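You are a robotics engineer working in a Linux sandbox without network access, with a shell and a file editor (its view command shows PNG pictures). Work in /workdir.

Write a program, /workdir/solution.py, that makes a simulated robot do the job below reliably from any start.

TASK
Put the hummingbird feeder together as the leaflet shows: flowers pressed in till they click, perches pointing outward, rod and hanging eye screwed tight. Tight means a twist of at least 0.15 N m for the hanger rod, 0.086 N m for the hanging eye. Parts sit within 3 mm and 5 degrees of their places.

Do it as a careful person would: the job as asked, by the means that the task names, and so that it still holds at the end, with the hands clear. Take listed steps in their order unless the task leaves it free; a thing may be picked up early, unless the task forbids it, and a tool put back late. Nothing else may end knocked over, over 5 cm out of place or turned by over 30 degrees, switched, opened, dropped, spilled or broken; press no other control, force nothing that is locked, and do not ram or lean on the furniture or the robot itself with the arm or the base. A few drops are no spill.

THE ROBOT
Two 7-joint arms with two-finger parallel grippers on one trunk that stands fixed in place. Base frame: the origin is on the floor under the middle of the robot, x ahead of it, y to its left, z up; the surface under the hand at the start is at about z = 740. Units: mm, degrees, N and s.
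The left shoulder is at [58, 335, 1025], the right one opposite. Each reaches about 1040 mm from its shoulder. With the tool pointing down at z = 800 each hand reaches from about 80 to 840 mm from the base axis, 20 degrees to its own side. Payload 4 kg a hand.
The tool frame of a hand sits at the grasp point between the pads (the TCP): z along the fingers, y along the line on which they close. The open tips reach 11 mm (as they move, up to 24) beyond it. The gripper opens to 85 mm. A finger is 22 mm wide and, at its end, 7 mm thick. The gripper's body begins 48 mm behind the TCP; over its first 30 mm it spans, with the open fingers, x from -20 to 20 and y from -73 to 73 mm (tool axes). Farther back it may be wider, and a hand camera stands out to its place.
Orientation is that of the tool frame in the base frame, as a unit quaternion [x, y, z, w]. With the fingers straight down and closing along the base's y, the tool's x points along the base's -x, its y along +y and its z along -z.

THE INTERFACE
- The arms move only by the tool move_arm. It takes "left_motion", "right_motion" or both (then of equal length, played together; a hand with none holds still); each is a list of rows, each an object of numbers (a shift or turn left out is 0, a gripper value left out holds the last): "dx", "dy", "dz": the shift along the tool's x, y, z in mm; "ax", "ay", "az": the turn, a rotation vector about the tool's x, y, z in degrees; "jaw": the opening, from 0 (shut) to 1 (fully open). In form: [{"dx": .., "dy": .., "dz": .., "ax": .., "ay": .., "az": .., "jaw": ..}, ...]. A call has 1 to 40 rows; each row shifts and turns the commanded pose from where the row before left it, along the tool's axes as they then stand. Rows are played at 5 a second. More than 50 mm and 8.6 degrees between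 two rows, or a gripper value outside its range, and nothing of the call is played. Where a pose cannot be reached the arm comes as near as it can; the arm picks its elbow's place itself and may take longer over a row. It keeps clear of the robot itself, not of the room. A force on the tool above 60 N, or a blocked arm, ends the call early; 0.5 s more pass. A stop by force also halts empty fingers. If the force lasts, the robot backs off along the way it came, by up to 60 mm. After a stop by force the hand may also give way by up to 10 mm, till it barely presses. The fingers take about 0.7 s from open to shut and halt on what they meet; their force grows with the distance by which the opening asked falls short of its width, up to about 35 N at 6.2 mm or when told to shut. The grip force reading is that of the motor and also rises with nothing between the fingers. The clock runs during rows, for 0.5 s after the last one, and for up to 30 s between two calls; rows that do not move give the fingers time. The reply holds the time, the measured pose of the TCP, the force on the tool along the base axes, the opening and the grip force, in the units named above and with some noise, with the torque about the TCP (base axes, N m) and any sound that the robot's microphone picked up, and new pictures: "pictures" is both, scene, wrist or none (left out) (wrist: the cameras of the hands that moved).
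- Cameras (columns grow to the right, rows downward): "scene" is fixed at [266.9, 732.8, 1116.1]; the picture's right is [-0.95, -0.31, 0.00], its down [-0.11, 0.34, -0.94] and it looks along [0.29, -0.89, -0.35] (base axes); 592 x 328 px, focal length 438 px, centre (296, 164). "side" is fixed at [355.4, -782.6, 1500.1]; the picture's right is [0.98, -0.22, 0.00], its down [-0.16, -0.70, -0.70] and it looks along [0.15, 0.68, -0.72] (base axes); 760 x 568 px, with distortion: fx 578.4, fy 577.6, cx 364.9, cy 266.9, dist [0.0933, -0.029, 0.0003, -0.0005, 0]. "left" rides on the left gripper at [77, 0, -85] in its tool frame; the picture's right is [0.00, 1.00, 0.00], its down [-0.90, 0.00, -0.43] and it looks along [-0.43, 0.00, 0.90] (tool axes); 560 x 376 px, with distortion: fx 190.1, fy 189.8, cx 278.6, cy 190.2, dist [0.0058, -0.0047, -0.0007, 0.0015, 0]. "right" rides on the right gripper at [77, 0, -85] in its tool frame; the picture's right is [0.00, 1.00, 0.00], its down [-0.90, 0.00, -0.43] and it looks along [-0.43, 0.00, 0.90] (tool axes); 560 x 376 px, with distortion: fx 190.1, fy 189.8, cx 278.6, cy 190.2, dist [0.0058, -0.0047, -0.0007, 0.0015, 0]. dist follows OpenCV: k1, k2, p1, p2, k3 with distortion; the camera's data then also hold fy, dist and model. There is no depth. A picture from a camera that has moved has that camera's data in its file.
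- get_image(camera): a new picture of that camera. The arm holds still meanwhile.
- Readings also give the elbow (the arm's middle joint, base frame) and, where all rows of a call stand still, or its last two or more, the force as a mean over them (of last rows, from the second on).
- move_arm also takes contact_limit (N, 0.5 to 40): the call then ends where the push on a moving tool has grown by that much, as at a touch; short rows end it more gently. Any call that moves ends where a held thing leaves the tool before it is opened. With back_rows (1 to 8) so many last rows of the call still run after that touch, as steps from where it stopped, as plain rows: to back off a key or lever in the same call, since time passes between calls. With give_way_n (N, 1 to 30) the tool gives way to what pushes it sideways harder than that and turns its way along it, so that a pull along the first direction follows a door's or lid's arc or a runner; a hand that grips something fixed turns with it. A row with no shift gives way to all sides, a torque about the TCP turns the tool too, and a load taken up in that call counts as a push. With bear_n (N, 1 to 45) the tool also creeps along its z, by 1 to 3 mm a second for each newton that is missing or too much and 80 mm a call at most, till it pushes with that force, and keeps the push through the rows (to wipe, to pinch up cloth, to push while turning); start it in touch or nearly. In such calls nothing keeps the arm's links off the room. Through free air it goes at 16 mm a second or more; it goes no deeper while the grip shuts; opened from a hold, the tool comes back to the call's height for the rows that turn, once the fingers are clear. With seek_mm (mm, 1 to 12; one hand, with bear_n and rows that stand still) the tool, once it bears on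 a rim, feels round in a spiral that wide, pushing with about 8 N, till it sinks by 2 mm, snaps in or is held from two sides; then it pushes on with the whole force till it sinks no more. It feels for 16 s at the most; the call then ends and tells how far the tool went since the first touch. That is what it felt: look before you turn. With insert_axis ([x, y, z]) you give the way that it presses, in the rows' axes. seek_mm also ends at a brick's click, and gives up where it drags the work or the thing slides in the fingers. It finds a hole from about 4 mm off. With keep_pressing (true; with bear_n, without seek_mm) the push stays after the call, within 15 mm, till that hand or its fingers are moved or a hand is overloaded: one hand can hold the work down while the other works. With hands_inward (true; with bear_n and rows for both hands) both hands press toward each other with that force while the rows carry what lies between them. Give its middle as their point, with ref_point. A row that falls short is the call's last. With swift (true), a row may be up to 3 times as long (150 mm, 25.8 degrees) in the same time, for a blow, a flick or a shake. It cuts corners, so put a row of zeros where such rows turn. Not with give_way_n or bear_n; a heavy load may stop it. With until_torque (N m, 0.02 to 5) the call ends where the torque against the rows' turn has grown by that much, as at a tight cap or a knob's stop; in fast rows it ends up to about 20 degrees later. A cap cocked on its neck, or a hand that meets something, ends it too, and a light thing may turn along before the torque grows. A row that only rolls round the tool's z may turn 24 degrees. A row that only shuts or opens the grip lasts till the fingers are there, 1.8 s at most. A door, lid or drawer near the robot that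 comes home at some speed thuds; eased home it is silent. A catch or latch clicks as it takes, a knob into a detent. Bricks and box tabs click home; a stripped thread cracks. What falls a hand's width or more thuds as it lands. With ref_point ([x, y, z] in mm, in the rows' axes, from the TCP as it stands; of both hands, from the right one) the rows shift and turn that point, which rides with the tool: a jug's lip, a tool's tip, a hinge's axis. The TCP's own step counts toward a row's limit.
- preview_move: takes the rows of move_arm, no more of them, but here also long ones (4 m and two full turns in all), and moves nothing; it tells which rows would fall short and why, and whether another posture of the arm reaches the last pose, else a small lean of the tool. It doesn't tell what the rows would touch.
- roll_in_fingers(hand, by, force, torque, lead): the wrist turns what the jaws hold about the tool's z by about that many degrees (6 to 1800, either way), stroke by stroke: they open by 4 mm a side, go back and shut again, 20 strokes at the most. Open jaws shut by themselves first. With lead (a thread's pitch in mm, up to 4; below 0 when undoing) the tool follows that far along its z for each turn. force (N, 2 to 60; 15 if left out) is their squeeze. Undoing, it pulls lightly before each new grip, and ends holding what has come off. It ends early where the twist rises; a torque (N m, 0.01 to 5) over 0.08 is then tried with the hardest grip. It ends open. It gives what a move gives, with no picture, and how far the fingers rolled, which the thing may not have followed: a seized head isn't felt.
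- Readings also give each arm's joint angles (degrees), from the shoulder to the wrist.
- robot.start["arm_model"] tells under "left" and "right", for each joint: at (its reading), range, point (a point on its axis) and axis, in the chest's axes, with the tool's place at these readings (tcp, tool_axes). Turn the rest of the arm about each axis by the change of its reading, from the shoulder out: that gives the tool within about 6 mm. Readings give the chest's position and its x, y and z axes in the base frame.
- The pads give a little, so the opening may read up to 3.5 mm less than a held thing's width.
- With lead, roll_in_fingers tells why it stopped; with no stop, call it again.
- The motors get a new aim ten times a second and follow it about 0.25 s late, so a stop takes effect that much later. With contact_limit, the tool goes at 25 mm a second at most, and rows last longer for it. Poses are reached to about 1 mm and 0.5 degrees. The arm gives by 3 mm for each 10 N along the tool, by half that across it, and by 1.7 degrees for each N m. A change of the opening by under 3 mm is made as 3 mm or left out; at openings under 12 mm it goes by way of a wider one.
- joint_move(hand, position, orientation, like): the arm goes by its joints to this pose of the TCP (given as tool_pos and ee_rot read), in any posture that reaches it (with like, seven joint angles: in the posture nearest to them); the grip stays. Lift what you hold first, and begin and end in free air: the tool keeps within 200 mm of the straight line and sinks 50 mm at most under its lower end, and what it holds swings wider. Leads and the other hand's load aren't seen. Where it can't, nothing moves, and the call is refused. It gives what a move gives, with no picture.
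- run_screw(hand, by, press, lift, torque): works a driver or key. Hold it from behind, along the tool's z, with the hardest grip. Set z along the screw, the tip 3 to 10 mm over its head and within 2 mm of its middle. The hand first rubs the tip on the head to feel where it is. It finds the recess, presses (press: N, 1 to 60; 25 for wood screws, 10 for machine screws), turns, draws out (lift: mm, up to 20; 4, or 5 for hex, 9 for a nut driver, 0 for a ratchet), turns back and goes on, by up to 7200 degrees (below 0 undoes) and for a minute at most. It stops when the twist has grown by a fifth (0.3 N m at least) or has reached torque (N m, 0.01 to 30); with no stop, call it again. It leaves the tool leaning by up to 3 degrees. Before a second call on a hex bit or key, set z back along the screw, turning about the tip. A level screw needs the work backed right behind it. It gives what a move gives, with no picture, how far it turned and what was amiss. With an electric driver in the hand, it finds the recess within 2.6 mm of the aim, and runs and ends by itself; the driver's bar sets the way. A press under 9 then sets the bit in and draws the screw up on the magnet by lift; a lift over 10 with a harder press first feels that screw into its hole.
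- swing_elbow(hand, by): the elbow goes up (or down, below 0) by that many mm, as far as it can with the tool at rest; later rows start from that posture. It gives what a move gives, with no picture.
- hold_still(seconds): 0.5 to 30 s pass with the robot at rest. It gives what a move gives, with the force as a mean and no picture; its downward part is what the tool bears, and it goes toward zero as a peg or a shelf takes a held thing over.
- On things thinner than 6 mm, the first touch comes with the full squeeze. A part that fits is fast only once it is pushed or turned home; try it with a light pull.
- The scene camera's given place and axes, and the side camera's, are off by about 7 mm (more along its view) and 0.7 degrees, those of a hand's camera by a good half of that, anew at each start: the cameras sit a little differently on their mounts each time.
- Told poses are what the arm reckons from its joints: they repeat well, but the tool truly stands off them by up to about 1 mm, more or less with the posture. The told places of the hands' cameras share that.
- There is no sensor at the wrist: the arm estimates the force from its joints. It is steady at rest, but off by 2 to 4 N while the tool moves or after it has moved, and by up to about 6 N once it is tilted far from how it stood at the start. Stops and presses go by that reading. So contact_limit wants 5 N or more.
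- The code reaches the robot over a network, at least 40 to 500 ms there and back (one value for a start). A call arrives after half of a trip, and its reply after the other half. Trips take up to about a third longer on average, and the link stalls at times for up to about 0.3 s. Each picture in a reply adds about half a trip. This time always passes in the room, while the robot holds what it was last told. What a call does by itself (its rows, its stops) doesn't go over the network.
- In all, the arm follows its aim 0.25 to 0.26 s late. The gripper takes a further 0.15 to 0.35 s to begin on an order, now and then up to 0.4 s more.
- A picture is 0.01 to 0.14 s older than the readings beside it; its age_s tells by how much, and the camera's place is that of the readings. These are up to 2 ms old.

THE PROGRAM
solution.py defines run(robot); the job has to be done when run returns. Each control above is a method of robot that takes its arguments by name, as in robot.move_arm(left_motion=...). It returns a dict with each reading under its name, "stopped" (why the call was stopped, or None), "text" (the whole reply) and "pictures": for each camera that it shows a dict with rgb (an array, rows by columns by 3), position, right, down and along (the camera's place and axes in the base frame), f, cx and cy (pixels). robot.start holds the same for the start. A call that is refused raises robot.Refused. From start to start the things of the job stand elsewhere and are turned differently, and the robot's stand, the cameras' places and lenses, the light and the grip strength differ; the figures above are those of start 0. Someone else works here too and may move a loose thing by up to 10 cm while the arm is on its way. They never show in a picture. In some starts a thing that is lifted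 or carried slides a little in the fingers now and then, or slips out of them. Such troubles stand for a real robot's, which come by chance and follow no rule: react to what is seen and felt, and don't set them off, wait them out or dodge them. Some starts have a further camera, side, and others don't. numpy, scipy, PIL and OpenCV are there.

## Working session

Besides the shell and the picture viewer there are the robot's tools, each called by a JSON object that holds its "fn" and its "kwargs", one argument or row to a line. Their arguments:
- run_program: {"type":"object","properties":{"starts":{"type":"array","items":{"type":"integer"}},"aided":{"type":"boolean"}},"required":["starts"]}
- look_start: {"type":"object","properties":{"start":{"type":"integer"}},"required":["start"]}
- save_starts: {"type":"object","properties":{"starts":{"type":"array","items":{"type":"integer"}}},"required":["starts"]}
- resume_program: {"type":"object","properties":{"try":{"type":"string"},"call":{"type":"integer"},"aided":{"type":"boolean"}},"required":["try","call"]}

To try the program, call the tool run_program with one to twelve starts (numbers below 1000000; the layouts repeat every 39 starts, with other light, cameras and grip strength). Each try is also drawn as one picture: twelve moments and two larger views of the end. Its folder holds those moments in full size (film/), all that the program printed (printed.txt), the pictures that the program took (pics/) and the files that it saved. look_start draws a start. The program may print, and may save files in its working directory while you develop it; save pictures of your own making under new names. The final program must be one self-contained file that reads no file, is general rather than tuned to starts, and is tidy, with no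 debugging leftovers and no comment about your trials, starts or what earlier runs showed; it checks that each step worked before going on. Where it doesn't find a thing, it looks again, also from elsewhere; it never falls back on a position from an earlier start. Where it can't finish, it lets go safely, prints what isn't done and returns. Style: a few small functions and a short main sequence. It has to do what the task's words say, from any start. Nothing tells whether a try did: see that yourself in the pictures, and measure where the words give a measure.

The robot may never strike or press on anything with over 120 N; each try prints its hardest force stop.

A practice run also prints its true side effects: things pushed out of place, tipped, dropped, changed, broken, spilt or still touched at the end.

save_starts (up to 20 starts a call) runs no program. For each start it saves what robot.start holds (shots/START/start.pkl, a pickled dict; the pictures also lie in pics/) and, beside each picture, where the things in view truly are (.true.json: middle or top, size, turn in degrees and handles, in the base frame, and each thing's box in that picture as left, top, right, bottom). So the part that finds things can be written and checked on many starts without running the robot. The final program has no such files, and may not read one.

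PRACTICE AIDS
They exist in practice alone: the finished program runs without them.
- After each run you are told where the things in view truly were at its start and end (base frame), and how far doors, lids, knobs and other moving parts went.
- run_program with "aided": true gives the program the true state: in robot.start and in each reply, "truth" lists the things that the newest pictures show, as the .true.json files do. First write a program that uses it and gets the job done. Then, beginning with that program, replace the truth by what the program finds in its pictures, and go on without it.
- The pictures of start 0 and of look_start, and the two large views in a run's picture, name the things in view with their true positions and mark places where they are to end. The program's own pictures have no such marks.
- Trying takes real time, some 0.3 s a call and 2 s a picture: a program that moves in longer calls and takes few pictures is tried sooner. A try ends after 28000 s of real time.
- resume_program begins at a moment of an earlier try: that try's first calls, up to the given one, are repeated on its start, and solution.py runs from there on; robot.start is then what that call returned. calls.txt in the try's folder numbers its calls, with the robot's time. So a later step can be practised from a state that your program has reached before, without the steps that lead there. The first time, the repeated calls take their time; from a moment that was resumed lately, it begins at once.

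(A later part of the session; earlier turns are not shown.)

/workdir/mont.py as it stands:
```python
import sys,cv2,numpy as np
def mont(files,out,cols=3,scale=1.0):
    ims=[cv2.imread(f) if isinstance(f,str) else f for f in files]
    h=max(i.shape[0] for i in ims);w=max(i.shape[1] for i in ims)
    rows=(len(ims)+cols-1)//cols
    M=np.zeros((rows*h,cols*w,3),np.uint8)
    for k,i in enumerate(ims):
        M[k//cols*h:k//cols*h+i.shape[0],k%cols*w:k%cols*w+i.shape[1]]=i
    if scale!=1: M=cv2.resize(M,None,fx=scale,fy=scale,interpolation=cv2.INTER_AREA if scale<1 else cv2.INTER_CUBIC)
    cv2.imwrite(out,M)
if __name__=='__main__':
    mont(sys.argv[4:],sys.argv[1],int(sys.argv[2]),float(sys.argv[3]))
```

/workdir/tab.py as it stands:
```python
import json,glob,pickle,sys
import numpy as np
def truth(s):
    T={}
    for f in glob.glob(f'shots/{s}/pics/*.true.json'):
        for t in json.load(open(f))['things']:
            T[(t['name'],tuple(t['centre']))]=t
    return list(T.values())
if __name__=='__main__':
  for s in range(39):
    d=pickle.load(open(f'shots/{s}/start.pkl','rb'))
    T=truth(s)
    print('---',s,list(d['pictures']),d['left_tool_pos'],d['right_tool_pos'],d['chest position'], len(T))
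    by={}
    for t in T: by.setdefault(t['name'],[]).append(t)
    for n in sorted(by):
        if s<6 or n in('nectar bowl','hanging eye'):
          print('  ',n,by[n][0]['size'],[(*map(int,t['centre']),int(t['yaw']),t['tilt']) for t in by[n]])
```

View /workdir/v/a.png

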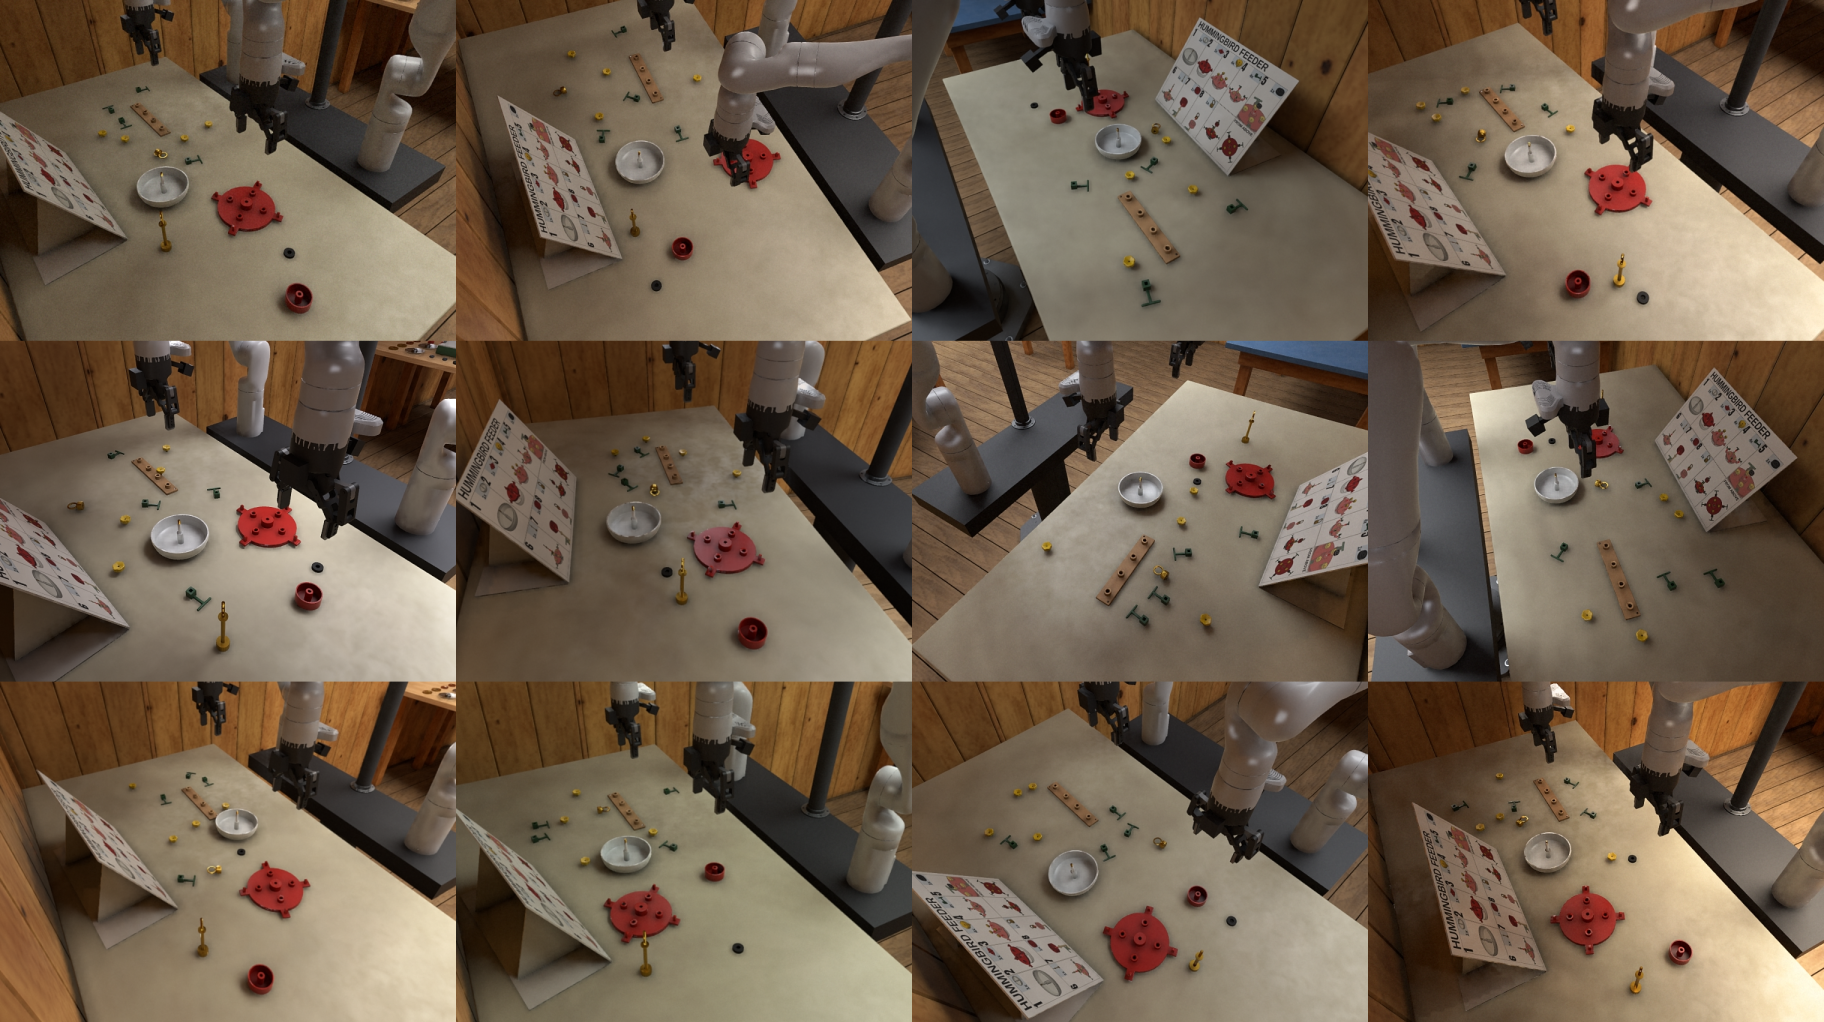

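```bash
cd /workdir; cat > lib0.py <<'E'
import numpy as np, cv2, json, pickle
from scipy.spatial.transform import Rotation as Rot
DOWN=np.diag([-1.,1,-1])
def Rz(a): return Rot.from_euler('z',a,degrees=True).as_matrix()
def Ry(a): return Rot.from_euler('y',a,degrees=True).as_matrix()
def Rx(a): return Rot.from_euler('x',a,degrees=True).as_matrix()
def down(yaw=0): return Rz(yaw)@DOWN
class Arm:
    def __init__(s,robot,name):
        s.robot,s.name=robot,name; s.take(robot.start)
    def take(s,r):
        s.r=r; n=s.name
        s.p=np.array(r[n+'_tool_pos'],float); s.R=Rot.from_quat(r[n+'_ee_rot']).as_matrix()
        s.gap=r[n+'_finger_gap']; s.f=np.array(r[n+'_force']); s.q=r[n+'_joint angles']; s.t=np.array(r[n+'_torque'])
        return r
    def rows(s,way,step=45,turn=8):
        p,R=s.p,s.R; out=[]
        for p1,R1 in way:
            p1=np.array(p1,float); rv=Rot.from_matrix(R.T@R1).as_rotvec(degrees=True)
            n=max(1,int(np.ceil(max(np.linalg.norm(p1-p)/step,np.linalg.norm(rv)/turn))))
            d=(p1-p)/n; dR=Rot.from_rotvec(rv/n,degrees=True).as_matrix()
            for k in range(n):
                out.append(dict(zip(('dx','dy','dz','ax','ay','az'),map(float,[*(R.T@d),*(rv/n)])))); R=R@dR
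            p=p1
        return out
    def play(s,rows,**kw):
        while len(rows)>40:
            s.take(s.robot.move_arm(**{s.name+'_motion':rows[:40]})); rows=rows[40:]
        r=s.take(s.robot.move_arm(**{s.name+'_motion':rows},**kw))
        if r['stopped']: print('STOP',r['stopped'])
        return r
    def go(s,p,R=None,jaw=None,step=45,**kw):
        R=s.R if R is None else R
        rows=s.rows([(p,R)],step)
        if jaw is not None: rows[0]['jaw']=jaw/85
        r=s.play(rows,**kw)
        e=np.linalg.norm(s.p-p); a=Rot.from_matrix(s.R.T@R).magnitude()*57.3
        print(f'{s.name} go {np.round(p,1)} err {np.round(s.p-p,1)} ang {a:.2f} f {s.f} gap {s.gap} t={r["clock"]}')
        return r
    def jaw(s,mm,**kw): return s.play([{'jaw':mm/85}],**kw)
CAMP=np.array([77,0,-85.])
E
cat > ex1.py <<'E'
from lib0 import *
def run(robot):
    L,R=Arm(robot,'left'),Arm(robot,'right')
    print([a for a in dir(robot) if not a.startswith('_')])
    L.go([400,400,1050],down(0))
    n=np.array([-.89,0,.45]); c=np.array([857,-48,872.]); up=np.array([.45,0,.89])
    Rt=Ry(-38)@DOWN
    for dist,dy,du in [(260,0,60),(190,120,110),(190,0,110),(190,-120,110),(190,-120,20),(190,0,20),(190,120,20)]:
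        cam=c+n*dist+np.array([0,dy,0])+up*du
        r=R.go(cam-Rt@CAMP,Rt,pictures='wrist')
    print(r['text'])
    R.go([600,0,1000],down(0))
    for p in [(633,68,850),(564,-69,800),(496,4,800),(464,-96,800)]:
        R.go([p[0],p[1],900],down(0))
        R.go(p,down(0),pictures='wrist')
        R.go([p[0],p[1],900],down(0))
    R.go([450,-300,1000],down(0))
    for p in [(489,252,810),(496,420,800),(564,515,810),(690,235,930)]:
        L.go([p[0],p[1],950],down(0))
        L.go(p,down(0),pictures='wrist')
        L.go([p[0],p[1],950],down(0))
E
cat lib0.py > solution.py; tail -n +2 ex1.py >> solution.py
```

```text
(no output)
```

{"fn": "run_program", "kwargs": {
  "starts": [2],
  "aided": true
}}

```text
start 2: the program ran to its end; ended at 68 s after 34 calls; force stops 0; side effects: none; picture: runs/004_start2/film.png
truly, at the start (base frame, mm): nectar bowl middle [633.0, 68.0, 778.0], turned -89.0 degrees; feeder cover middle [489.0, 252.0, 754.0], turned -16.0 degrees; green perch middle [496.0, 4.0, 748.0], turned 166.0 degrees; green perch middle [583.0, -419.0, 748.0], turned -92.0 degrees; green perch middle [421.0, -480.0, 748.0], turned 173.0 degrees; green perch middle [582.0, -305.0, 748.0], turned 88.0 degrees; sealing washer middle [496.0, 420.0, 744.0], turned 87.0 degrees; ant moat middle [564.0, 515.0, 755.0], turned -111.0 degrees; feeder flower middle [355.0, -116.0, 750.0], turned -19.0 degrees; feeder flower middle [464.0, -96.0, 750.0], turned -14.0 degrees; feeder flower middle [667.0, -279.0, 750.0], turned -1.0 degrees; feeder flower middle [620.0, -208.0, 750.0], turned -136.0 degrees; hanger rod middle [720.0, 235.0, 804.0], turned -83.0 degrees; hanging eye middle [564.0, -69.0, 752.0], turned -164.0 degrees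; feeder leaflet middle [886.0, -48.0, 873.0], turned -89.0 degrees
truly, at the end (base frame, mm): nectar bowl middle [633.0, 68.0, 778.0], turned -89.0 degrees; feeder cover middle [489.0, 252.0, 754.0], turned -16.0 degrees; green perch middle [496.0, 4.0, 748.0], turned 166.0 degrees; green perch middle [583.0, -419.0, 748.0], turned -92.0 degrees; green perch middle [421.0, -480.0, 748.0], turned 173.0 degrees; green perch middle [582.0, -305.0, 748.0], turned 88.0 degrees; sealing washer middle [496.0, 420.0, 744.0], turned 87.0 degrees; ant moat middle [564.0, 515.0, 755.0], turned -111.0 degrees; feeder flower middle [355.0, -116.0, 750.0], turned -19.0 degrees; feeder flower middle [464.0, -96.0, 750.0], turned -14.0 degrees; feeder flower middle [667.0, -279.0, 750.0], turned -1.0 degrees; feeder flower middle [620.0, -208.0, 750.0], turned -136.0 degrees; hanger rod middle [720.0, 235.0, 804.0], turned -83.0 degrees; hanging eye middle [564.0, -69.0, 752.0], turned -164.0 degrees; feeder leaflet middle [886.0, -48.0, 873.0], turned -89.0 degrees
9.2, 65.7, -31.1, 28.7, 56.5, 62.9, 129.3]
right_elbow: [397.1, -148.9, 1201.0]
right joints allow a turn about the tool's z of: [310.0, -40.0]
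chest position: [-0.2, 0.1, 1024.8]
chest axes: [[1.0, 0.0001, 0.0], [-0.0001, 1.0, 0.0], [0.0, 0.0, 1.0]]
right go [ 600    0 1000] err [ 0.3  1.6 -0.1] ang 0.11 f [0.8 0.9 0.5] gap 85.1 t=19.5
right go [633  68 900] err [0.2 0.  0.6] ang 0.11 f [-0.9 -3.2  0.6] gap 85.1 t=20.9
right go [633  68 850] err [-0.1  0.5  0.2] ang 0.16 f [-0.9  0.1 -1.2] gap 85.1 t=22.1
right go [633  68 900] err [-0.4 -0.8 -0.6] ang 0.11 f [-1.  -1.4 -1.1] gap 85.1 t=23.7
right go [564 -69 900] err [0.  0.3 0.1] ang 0.20 f [ 1.3 -1.4 -0.8] gap 85.1 t=25.5
right go [564 -69 800] err [ 0.1 -0.1  0.5] ang 0.20 f [-0.5  0.1 -1.7] gap 85.1 t=27.7
right go [564 -69 900] err [ 0.2 -0.2 -0.1] ang 0.47 f [ 0.3 -2.2 -0.1] gap 85.1 t=29.6
right go [496   4 900] err [-0.1  1.   0.3] ang 0.20 f [-0.8 -0.1 -1.4] gap 85.1 t=31.0
right go [496   4 800] err [-0.4 -0.1 -0.8] ang 0.20 f [-0.5  0.2 -0.1] gap 85.1 t=32.4
right go [496   4 900] err [ 0.7 -0.1  0. ] ang 0.20 f [-2.4 -0.3 -0.4] gap 85.1 t=34.8
right go [464 -96 900] err [ 0.3 -0.6  0.2] ang 0.16 f [-1.3  0.9 -1.2] gap 85.1 t=36.4
right go [464 -96 800] err [-0.3 -0.3  0.2] ang 0.43 f [-1.2  0.5  0.6] gap 85.1 t=38.5
right go [464 -96 900] err [0.1 0.8 0.5] ang 0.38 f [-0.7 -1.7 -2.4] gap 85.1 t=40.3
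right go [ 450 -300 1000] err [-0.7 -0.1  0.5] ang 0.28 f [ 0.4  0.2 -0.2] gap 85.1 t=42.3
left go [489 252 950] err [-0.3  0.3 -1. ] ang 0.53 f [ 0.8  2.4 -0.6] gap 85.1 t=44.3
left go [489 252 810] err [0.8 1.1 1.1] ang 0.41 f [ 0.3  1.8 -0.2] gap 85.1 t=46.7
left go [489 252 950] err [-0.4 -1.2 -1. ] ang 0.36 f [ 1.5  0.6 -0.1] gap 85.1 t=49.3
left go [496 420 950] err [0.5 0.8 0.4] ang 0.32 f [-0.4  0.1  0.4] gap 85.1 t=50.9
left go [496 420 800] err [-0.3 -0.4  0. ] ang 0.11 f [1.2 1.1 0.2] gap 85.1 t=52.7
left go [496 420 950] err [0.3 0.3 1.2] ang 0.34 f [0.5 1.2 0.1] gap 85.1 t=54.5
left go [564 515 950] err [ 0.1 -0.2 -1.4] ang 0.34 f [ 1.2  0.3 -0.2] gap 85.1 t=56.7
left go [564 515 810] err [0.4 0.1 0.2] ang 0.20 f [0.7 1.1 0.4] gap 85.1 t=59.0
left go [564 515 950] err [-0.7 -0.1 -0.4] ang 0.47 f [ 1.4  0.9 -0.3] gap 85.1 t=61.6
left go [690 235 950] err [-0.6  0.7  1.6] ang 0.26 f [ 0.9  0.4 -1.4] gap 85.1 t=64.6
left go [690 235 930] err [-0.2 -1.5  0.4] ang 0.50 f [ 0.7  2.2 -1.2] gap 85.1 t=66.6
left go [690 235 950] err [-0.3 -0.2 -0.9] ang 0.26 f [ 0.4  0.7 -0.2] gap 85.1 t=67.8
```

```bash
cd /workdir; ls runs/004_start2 runs/004_start2/*/; head -40 runs/004_start2/printed.txt; cat runs/004_start2/calls.txt | head; python3 mont.py v/a.png 2 1.6 $(ls runs/004_start2/pics/*right.png | sed -n '2,5p');  python3 mont.py v/b.png 2 1.6 $(ls runs/004_start2/pics/*right.png | sed -n '5,8p')
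```

```text
runs/004_start2:
calls.txt
film
film.png
pics
printed.txt
solution.py

runs/004_start2/film/:
00_0s.png
01_6s.png
02_12s.png
03_19s.png
04_26s.png
05_31s.png
06_42s.png
07_49s.png
08_54s.png
09_62s.png
10_68s.png
11_68s.png

runs/004_start2/pics/:
000_left.json
000_left.png
000_right.json
000_right.png
000_scene.json
000_scene.png
000_side.json
000_side.png
002_right.json
002_right.png
003_right.json
003_right.png
005_right.json
005_right.png
006_right.json
006_right.png
007_right.json
007_right.png
009_right.json
009_right.png
010_right.json
010_right.png
014_right.json
014_right.png
018_right.json
018_right.png
022_right.json
022_right.png
026_right.json
026_right.png
031_left.json
031_left.png
035_left.json
035_left.png
039_left.json
039_left.png
043_left.json
043_left.png
['Refused', 'start']
left go [ 400  400 1050] err [-0.1 -0.5 -0.1] ang 0.36 f [2.1 2.1 0.1] gap 85.1 t=1.5
right go [ 765.6  -48.  1022.8] err [-0.4 -0.2 -0.6] ang 0.33 f [ 1.1 -0.9 -2. ] gap 85.1 t=3.9
right go [ 850.4   72.  1035.8] err [-19.1 -27.3  -3.4] ang 0.13 f [ 0.1 -3.5 -0.6] gap 85.1 t=6.4
right go [ 850.4  -48.  1035.8] err [-0.2 -0.2  0.5] ang 0.23 f [-0.6 -0.2 -1.2] gap 85.1 t=8.4
right go [ 850.4 -168.  1035.8] err [ 0.6  0.7 -0. ] ang 0.23 f [ 0.2 -3.  -0.9] gap 85.1 t=10.7
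right go [ 809.9 -168.   955.7] err [-0.2 -0.1  1. ] ang 0.36 f [ 0.  -2.1 -1.1] gap 85.1 t=12.3
right go [809.9 -48.  955.7] err [ 0.1 -1.7  0.2] ang 0.14 f [-0.6 -2.1 -2.3] gap 85.1 t=14.7
right go [809.9  72.  955.7] err [-0.1  0.1 -1. ] ang 0.22 f [-0.5 -1.6 -1. ] gap 85.1 t=16.4
clock: 16.4
left_tool_pos: [400.1, 399.8, 1050.1]
left_ee_rot: [-0.001, 1.0, 0.0, 0.001]
left_force: [0.8, 2.2, 0.2]
left_torque: [-0.15, 0.1, -0.17]
left_finger_gap: 85.1
left_grip_force: 0.0
left_joint angles: [-66.9, 16.4, -69.9, 98.0, 15.9, 76.6, 174.0]
left_elbow: [96.1, 438.1, 1429.9]
right_tool_pos: [809.8, 72.1, 954.7]
right_ee_rot: [-0.001, 0.946, 0.0, 0.324]
right_force: [-0.5, -1.6, -1.0]
right_torque: [0.26, -0.19, 0.09]
right_finger_gap: 85.1
right_grip_force: 0.0
right_joint angles: [29.2, 65.7, -31.1, 28.7, 56.5, 62.9, 129.3]
right_elbow: [397.1, -148.9, 1201.0]
right joints allow a turn about the tool's z of: [310.0, -40.0]
chest position: [-0.2, 0.1, 1024.8]
chest axes: [[1.0, 0.0001, 0.0], [-0.0001, 1.0, 0.0], [0.0, 0.0, 1.0]]
right go [ 600    0 1000] err [ 0.3  1.6 -0.1] ang 0.11 f [0.8 0.9 0.5] gap 85.1 t=19.5
right go [633  68 900] err [0.2 0.  0.6] ang 0.11 f [-0.9 -3.2  0.6] gap 85.1 t=20.9
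right go [633  68 850] err [-0.1  0.5  0.2] ang 0.16 f [-0.9  0.1 -1.2] gap 85.1 t=22.1
right go [633  68 900] err [-0.4 -0.8 -0.6] ang 0.11 f [-1.  -1.4 -1.1] gap 85.1 t=23.7
right go [564 -69 900] err [0.  0.3 0.1] ang 0.20 f [ 1.3 -1.4 -0.8] gap 85.1 t=25.5
right go [564 -69 800] err [ 0.1 -0.1  0.5] ang 0.20 f [-0.5  0.1 -1.7] gap 85.1 t=27.7
right go [564 -69 900] err [ 0.2 -0.2 -0.1] ang 0.47 f [ 0.3 -2.2 -0.1] gap 85.1 t=29.6
right go [496   4 900] err [-0.1  1.   0.3] ang 0.20 f [-0.8 -0.1 -1.4] gap 85.1 t=31.0
right go [496   4 800] err [-0.4 -0.1 -0.8] ang 0.20 f [-0.5  0.2 -0.1] gap 85.1 t=32.4
right go [496   4 900] err [ 0.7 -0.1  0. ] ang 0.20 f [-2.4 -0.3 -0.4] gap 85.1 t=34.8
right go [464 -96 900] err [ 0.3 -0.6  0.2] ang 0.16 f [-1.3  0.9 -1.2] gap 85.1 t=36.4
1 1.5 s move_arm
2 3.9 s move_arm
3 6.4 s move_arm
4 8.4 s move_arm
5 10.7 s move_arm
6 12.3 s move_arm
7 14.7 s move_arm
8 16.4 s move_arm
9 19.5 s move_arm
10 20.9 s move_arm
```

View /workdir/v/a.png

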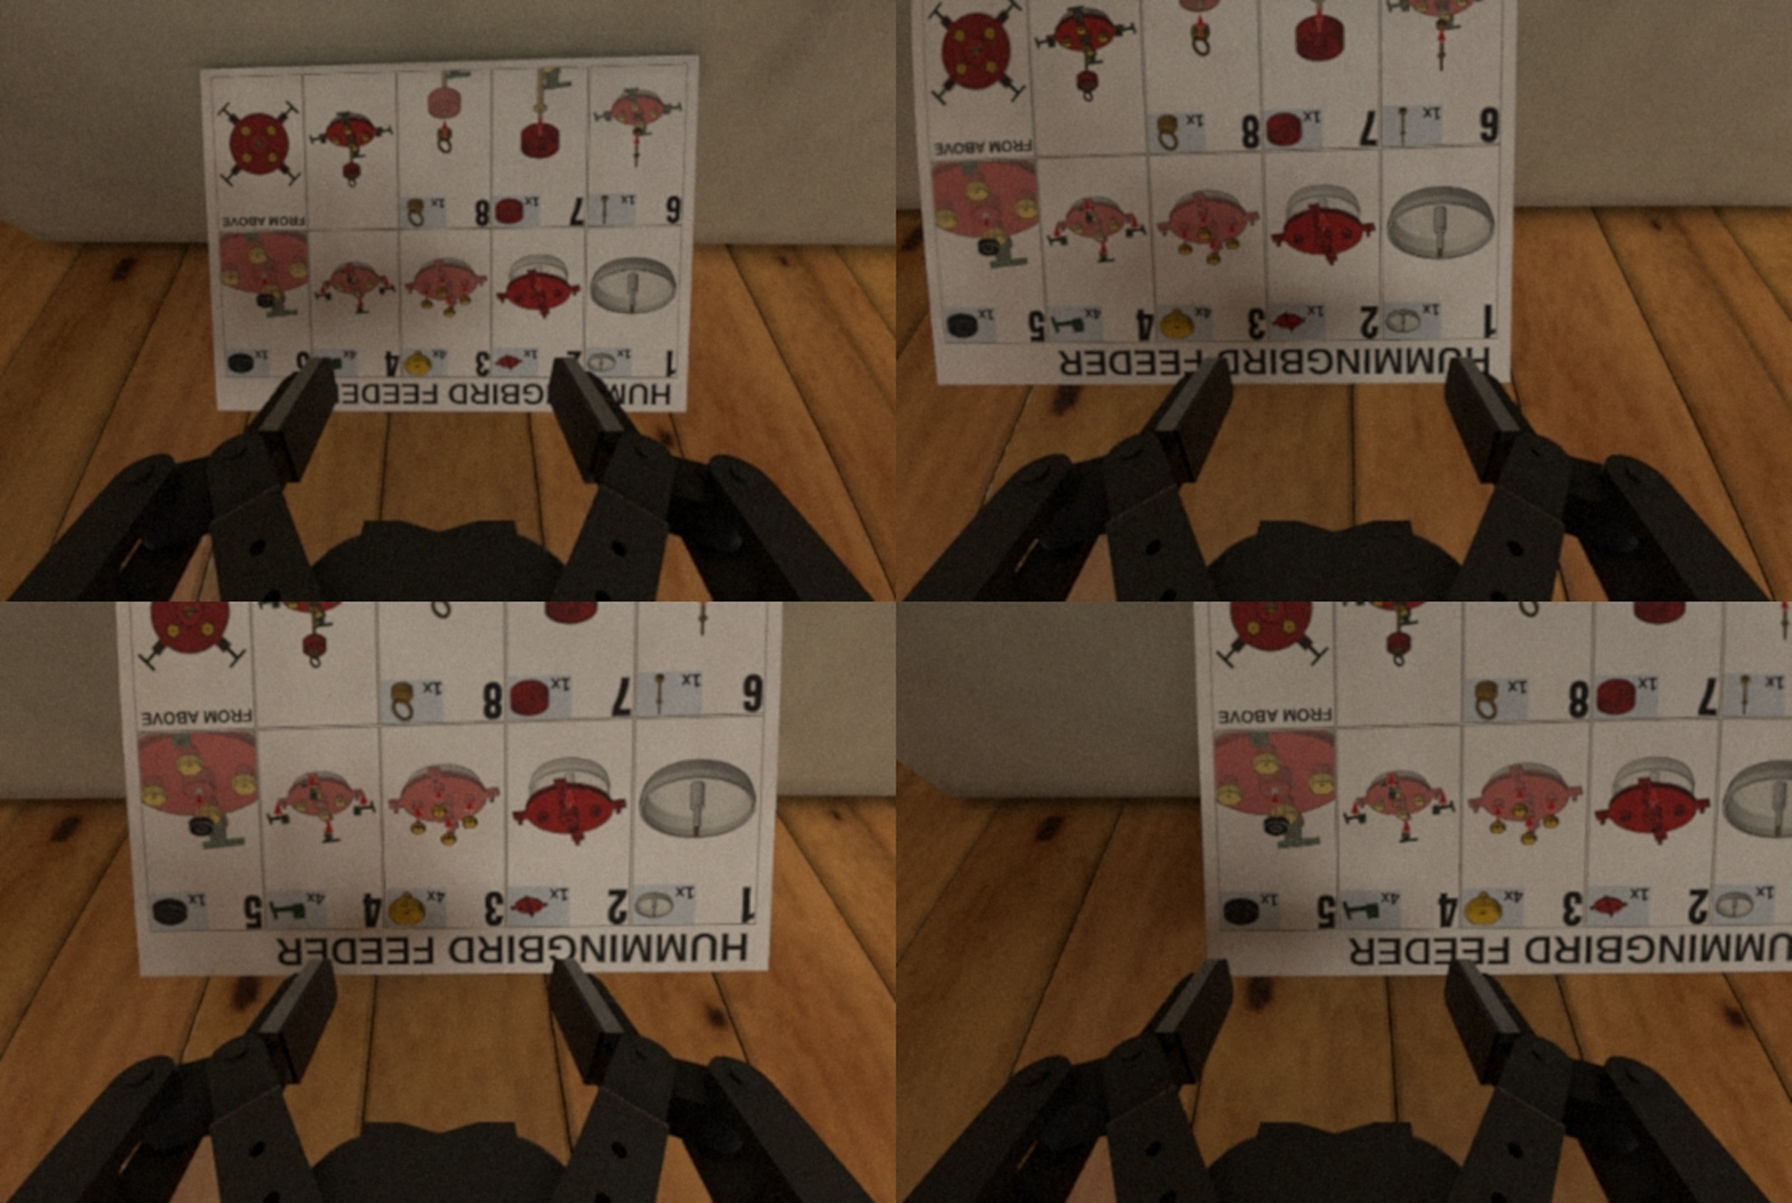

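```bash
cd /workdir; python3 -c "
import cv2,numpy as np
from mont import mont
def g(f): 
    i=cv2.imread('runs/004_start2/pics/'+f).astype(float); return np.clip((i/255)**0.7*255*1.1,0,255).astype(np.uint8)
a=g('009_right.png')[::-1,::-1][80:360,70:490]
cv2.imwrite('v/a.png',cv2.resize(a,None,fx=4,fy=4,interpolation=cv2.INTER_CUBIC))
mont([g(f)[40:260,160:400] for f in ['014_right.png','018_right.png','022_right.png','026_right.png','031_left.png','035_left.png','039_left.png','043_left.png']],'v/b.png',4,2)
"
```

```text
(no output)
```

View /workdir/v/a.png

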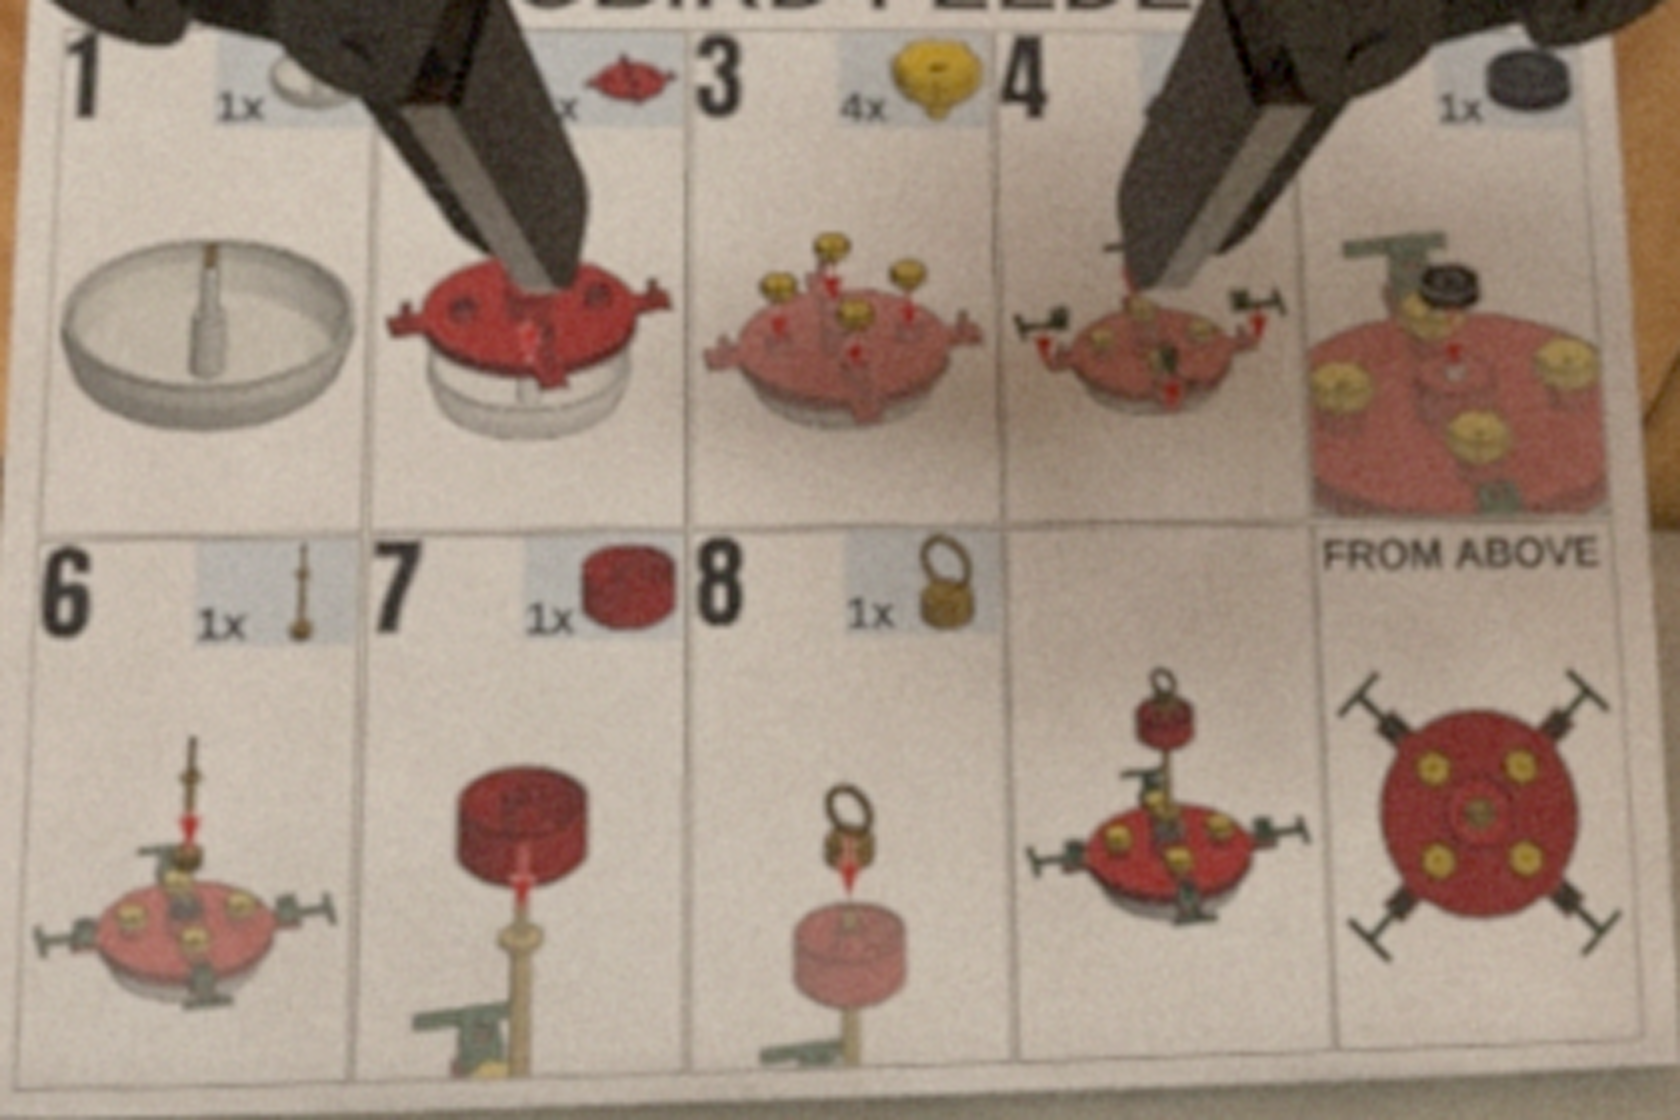

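View /workdir/v/b.png

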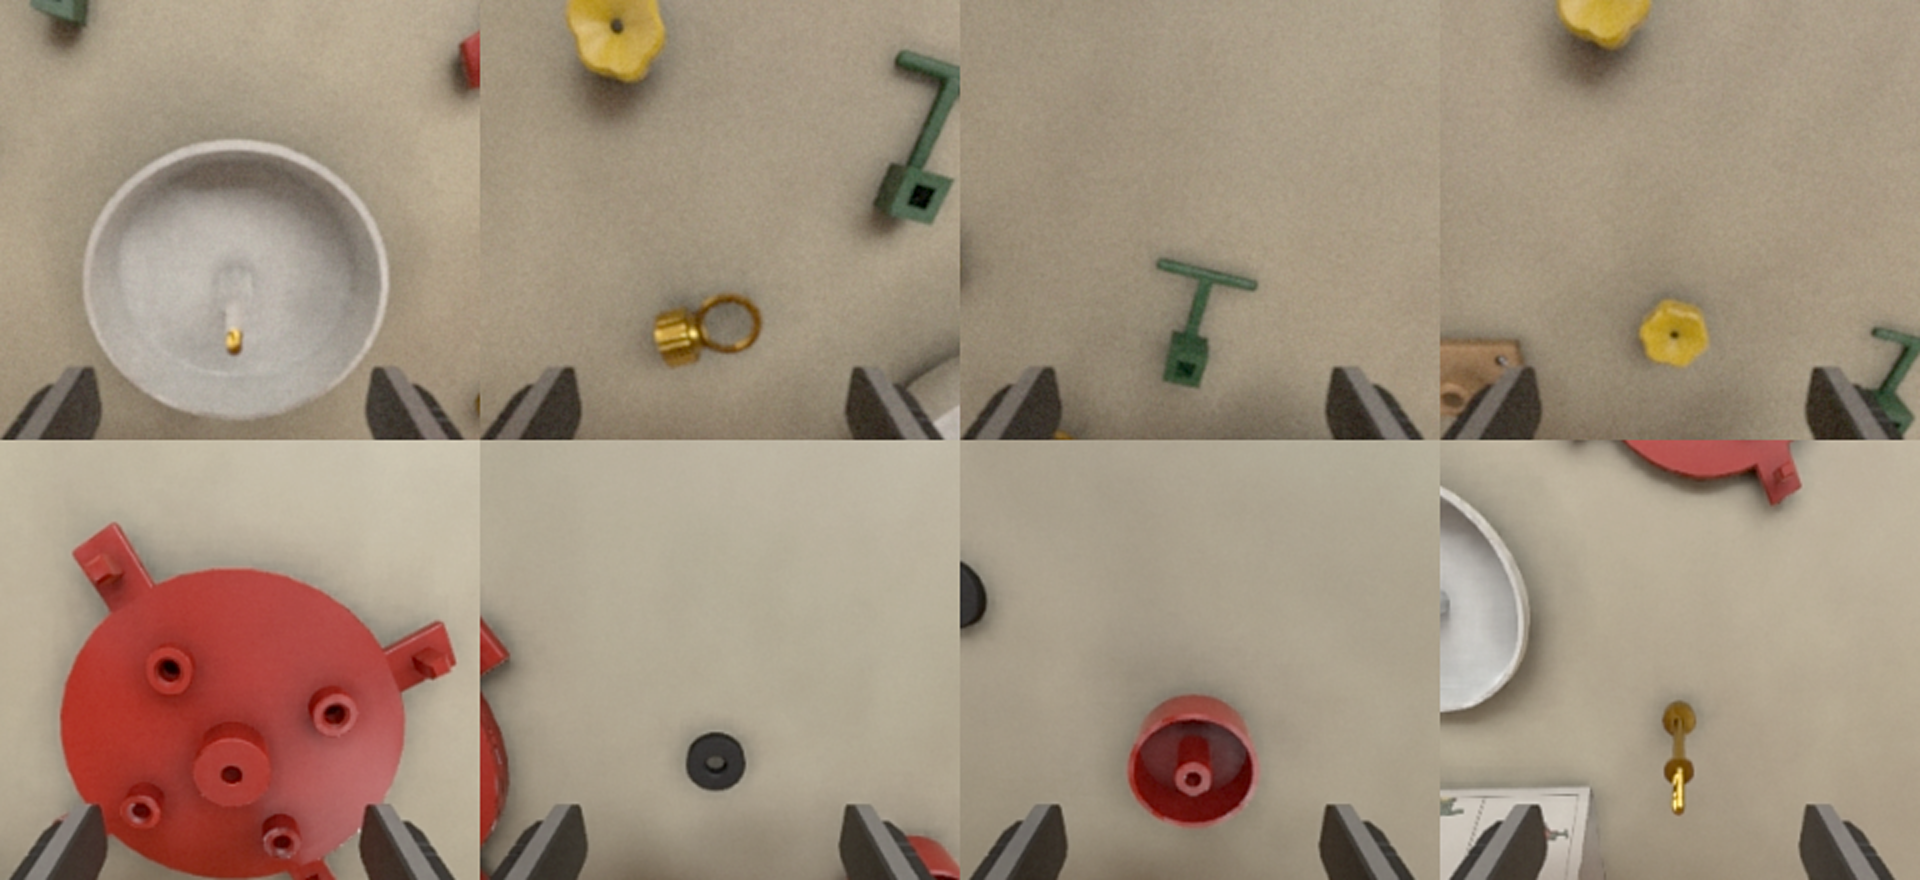

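```bash
cd /workdir; cat > t2.py <<'E'
from tab import *
for s in range(39):
    T=truth(s); o=[]
    for t in T:
        c=np.array(t['centre'][:2]); dl=np.linalg.norm(c-[58,335]); dr=np.linalg.norm(c-[58,-335])
        n=t['name'].split()[-1]
        if n=='bowl': b=f'bowl {c} L{dl:.0f} R{dr:.0f}'
        elif n=='leaflet': continue
        elif min(dl,dr)>705: o.append(f'{n}({c[0]:.0f},{c[1]:.0f}) {min(dl,dr):.0f}')
    eye=[t for t in T if t['name']=='hanging eye'][0]
    P=[t for t in T if t['name']!='feeder leaflet']
    dm=min((np.linalg.norm(np.array(a['centre'][:2])-b_['centre'][:2])-max(a['size'][:2])/2-max(b_['size'][:2])/2,a['name'].split()[-1],b_['name'].split()[-1]) for i,a in enumerate(P) for b_ in P[:i])
    print(s,b,eye['foot_top_z'],f'gap {dm[0]:.0f} {dm[1]}-{dm[2]}',o)
E
python3 t2.py
cat > ex2.py <<'E'
from lib0 import *
def views(A,p,h,yaws,name):
    p=np.array(p,float)
    for yaw in yaws:
        A.go([p[0],p[1],950],down(yaw))
        Rt=down(yaw); A.go([p[0],p[1],740+h+25]+Rz(yaw)@[30,0,0],Rt,pictures='wrist'); print('PIC',name,'top',yaw)
    A.go([p[0],p[1],950],down(yaws[-1]))
def side(A,p,h,yaw,name,d=70,zc=785):
    p=np.array(p,float)
    Rt=Rz(yaw)@Ry(-45)@DOWN
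    cam=np.array([p[0],p[1],zc])-Rz(yaw)@[d,0,0]
    t=cam-Rt@CAMP
    A.go([t[0],t[1],950],Rt); A.go(t,Rt,pictures='wrist'); print('PIC',name,'side',yaw)
    A.go([t[0],t[1],950],Rt)
def run(robot):
    L,R=Arm(robot,'left'),Arm(robot,'right')
    R.go([400,-400,1050],down(0))
    views(L,(489,252),29,[90,0,-90,-170],'cover')
    side(L,(489,252),29,-90,'cover',150,800)
    side(L,(489,252),29,-60,'cover',150,800)
    views(L,(496,420),8,[0],'washer'); side(L,(496,420),8,-10,'washer')
    views(L,(564,515),30,[0],'moat'); side(L,(564,515),30,0,'moat',80,805)
    side(L,(720,235),129,-60,'rod',165,820)
    side(L,(720,235),129,-60,'rod',110,900)
    L.go([600,100,950],down(0))
    views(L,(633,68),76,[0,-90],'bowl'); side(L,(633,68),76,-20,'bowl',170,810)
    views(L,(496,4),16,[0,-90],'perch'); side(L,(496,4),16,-90,'perch'); side(L,(496,4),16,-10,'perch')
    views(L,(464,-96),20,[0],'flower'); side(L,(464,-96),20,-60,'flower')
    views(L,(564,-69),24,[0,-90],'eye'); side(L,(564,-69),24,-15,'eye',60); side(L,(564,-69),24,-70,'eye')
E
cat lib0.py > solution.py; tail -n +2 ex2.py >> solution.py
```

```text
0 bowl [642.  62.] L645 R706 [740.0, 764.0] gap 30 washer-perch []
1 bowl [ 389. -171.] L605 R369 [740.0, 764.0] gap 37 moat-perch ['flower(748,-503) 710', 'eye(746,-79) 734']
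2 bowl [633.  68.] L634 R702 [740.0, 764.0] gap 52 flower-perch []
3 bowl [634. -50.] L693 R643 [740.0, 764.0] gap 32 flower-perch ['eye(779,-416) 726']
4 bowl [ 627. -139.] L741 R602 [740.0, 764.0] gap 34 perch-bowl ['perch(771,-503) 733', 'flower(762,-202) 716', 'eye(771,-130) 742']
5 bowl [ 581. -185.] L738 R544 [740.0, 764.0] gap 33 flower-perch ['flower(743,-574) 725']
6 bowl [587.  29.] L611 R642 [740.0, 764.0] gap 56 moat-washer ['flower(747,23) 756']
7 bowl [703.  53.] L704 R753 [740.0, 764.0] gap 37 perch-perch []
8 bowl [534. -82.] L633 R539 [740.0, 764.0] gap 25 perch-perch ['cover(806,162) 768', 'perch(879,-50) 869', 'flower(879,-353) 821']
9 bowl [415.  68.] L446 R538 [740.0, 764.0] gap 49 flower-flower ['perch(690,8) 712', 'flower(726,-72) 718', 'flower(741,-145) 709']
10 bowl [511. -29.] L581 R547 [740.0, 764.0] gap 36 washer-bowl ['perch(760,96) 742', 'flower(722,-75) 713', 'rod(826,315) 768']
11 bowl [591. -42.] L653 R608 [740.0, 764.0] gap 22 perch-perch ['perch(781,-251) 728']
12 bowl [658. -54.] L715 R663 [740.0, 764.0] gap 26 perch-bowl []
13 bowl [604. -95.] L695 R596 [740.0, 764.0] gap 35 flower-perch ['perch(787,-433) 736']
14 bowl [ 624. -127.] L731 R603 [740.0, 764.0] gap 37 flower-perch ['moat(778,31) 782', 'flower(771,-190) 728', 'rod(772,221) 723', 'eye(769,-96) 750']
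15 bowl [ 608. -132.] L722 R586 [740.0, 764.0] gap 28 flower-perch ['moat(826,33) 825', 'eye(746,-83) 733']
16 bowl [535.  10.] L577 R589 [740.0, 764.0] gap 21 flower-perch ['perch(817,-292) 760']
17 bowl [549.  27.] L580 R610 [740.0, 764.0] gap 22 flower-flower ['moat(839,241) 787', 'rod(771,255) 717']
18 bowl [ 456. -105.] L593 R460 [740.0, 764.0] gap 30 flower-flower []
19 bowl [ 719. -110.] L797 R698 [740.0, 764.0] gap 26 flower-perch ['flower(811,-347) 753', 'rod(845,322) 787']
20 bowl [621.  31.] L640 R672 [740.0, 764.0] gap 26 flower-perch ['washer(801,284) 745']
21 bowl [450. -61.] L557 R478 [740.0, 764.0] gap 30 rod-moat ['perch(778,-139) 746', 'perch(776,-483) 733', 'washer(742,99) 724', 'flower(809,-319) 751']
22 bowl [553. -42.] L622 R575 [740.0, 764.0] gap 26 flower-perch ['flower(865,-187) 820']
23 bowl [559.  49.] L577 R631 [740.0, 764.0] gap 41 eye-perch ['perch(788,-297) 731']
24 bowl [ 507. -100.] L625 R507 [727.0, 770.0] gap 32 rod-moat ['washer(707,-36) 715']
25 bowl [620. -52.] L682 R629 [740.0, 764.0] gap 33 perch-bowl ['perch(791,-298) 734', 'flower(773,-228) 723']
26 bowl [559. -52.] L633 R575 [740.0, 764.0] gap 36 flower-flower ['perch(779,-452) 730', 'washer(759,413) 705', 'moat(846,180) 803', 'rod(776,288) 720']
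27 bowl [629.   8.] L658 R666 [740.0, 764.0] gap 30 flower-perch []
28 bowl [ 642. -164.] L768 R609 [740.0, 764.0] gap 46 eye-perch []
29 bowl [ 735. -122.] L817 R710 [740.0, 764.0] gap 48 moat-washer ['cover(758,117) 733', 'eye(787,-447) 738']
30 bowl [624.  93.] L616 R710 [740.0, 764.0] gap 38 eye-perch []
31 bowl [611. -70.] L685 R613 [740.0, 764.0] gap 37 flower-bowl ['perch(880,-358) 822', 'moat(741,117) 717']
32 bowl [630. -88.] L711 R623 [740.0, 764.0] gap 38 eye-flower ['perch(819,-226) 769', 'flower(778,-134) 748', 'rod(768,273) 713']
33 bowl [ 600. -136.] L718 R577 [740.0, 764.0] gap 41 flower-perch ['perch(766,-360) 708', 'eye(730,-21) 742']
34 bowl [707.  13.] L724 R736 [740.0, 764.0] gap 26 flower-perch ['perch(773,-381) 716', 'moat(774,162) 737', 'flower(841,-263) 786', 'rod(776,232) 725']
35 bowl [544. -48.] L619 R564 [740.0, 764.0] gap 29 rod-washer ['moat(774,304) 717']
36 bowl [ 562. -232.] L759 R514 [740.0, 764.0] gap 41 flower-cover ['flower(834,-528) 800', 'rod(815,118) 787', 'eye(817,-443) 767']
37 bowl [474.  62.] L498 R575 [740.0, 764.0] gap 29 flower-perch ['cover(749,-183) 708', 'perch(885,-532) 850', 'flower(778,-446) 729', 'rod(842,104) 817', 'eye(805,-22) 810']
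38 bowl [670.  17.] L690 R706 [740.0, 764.0] gap 38 flower-perch []
```

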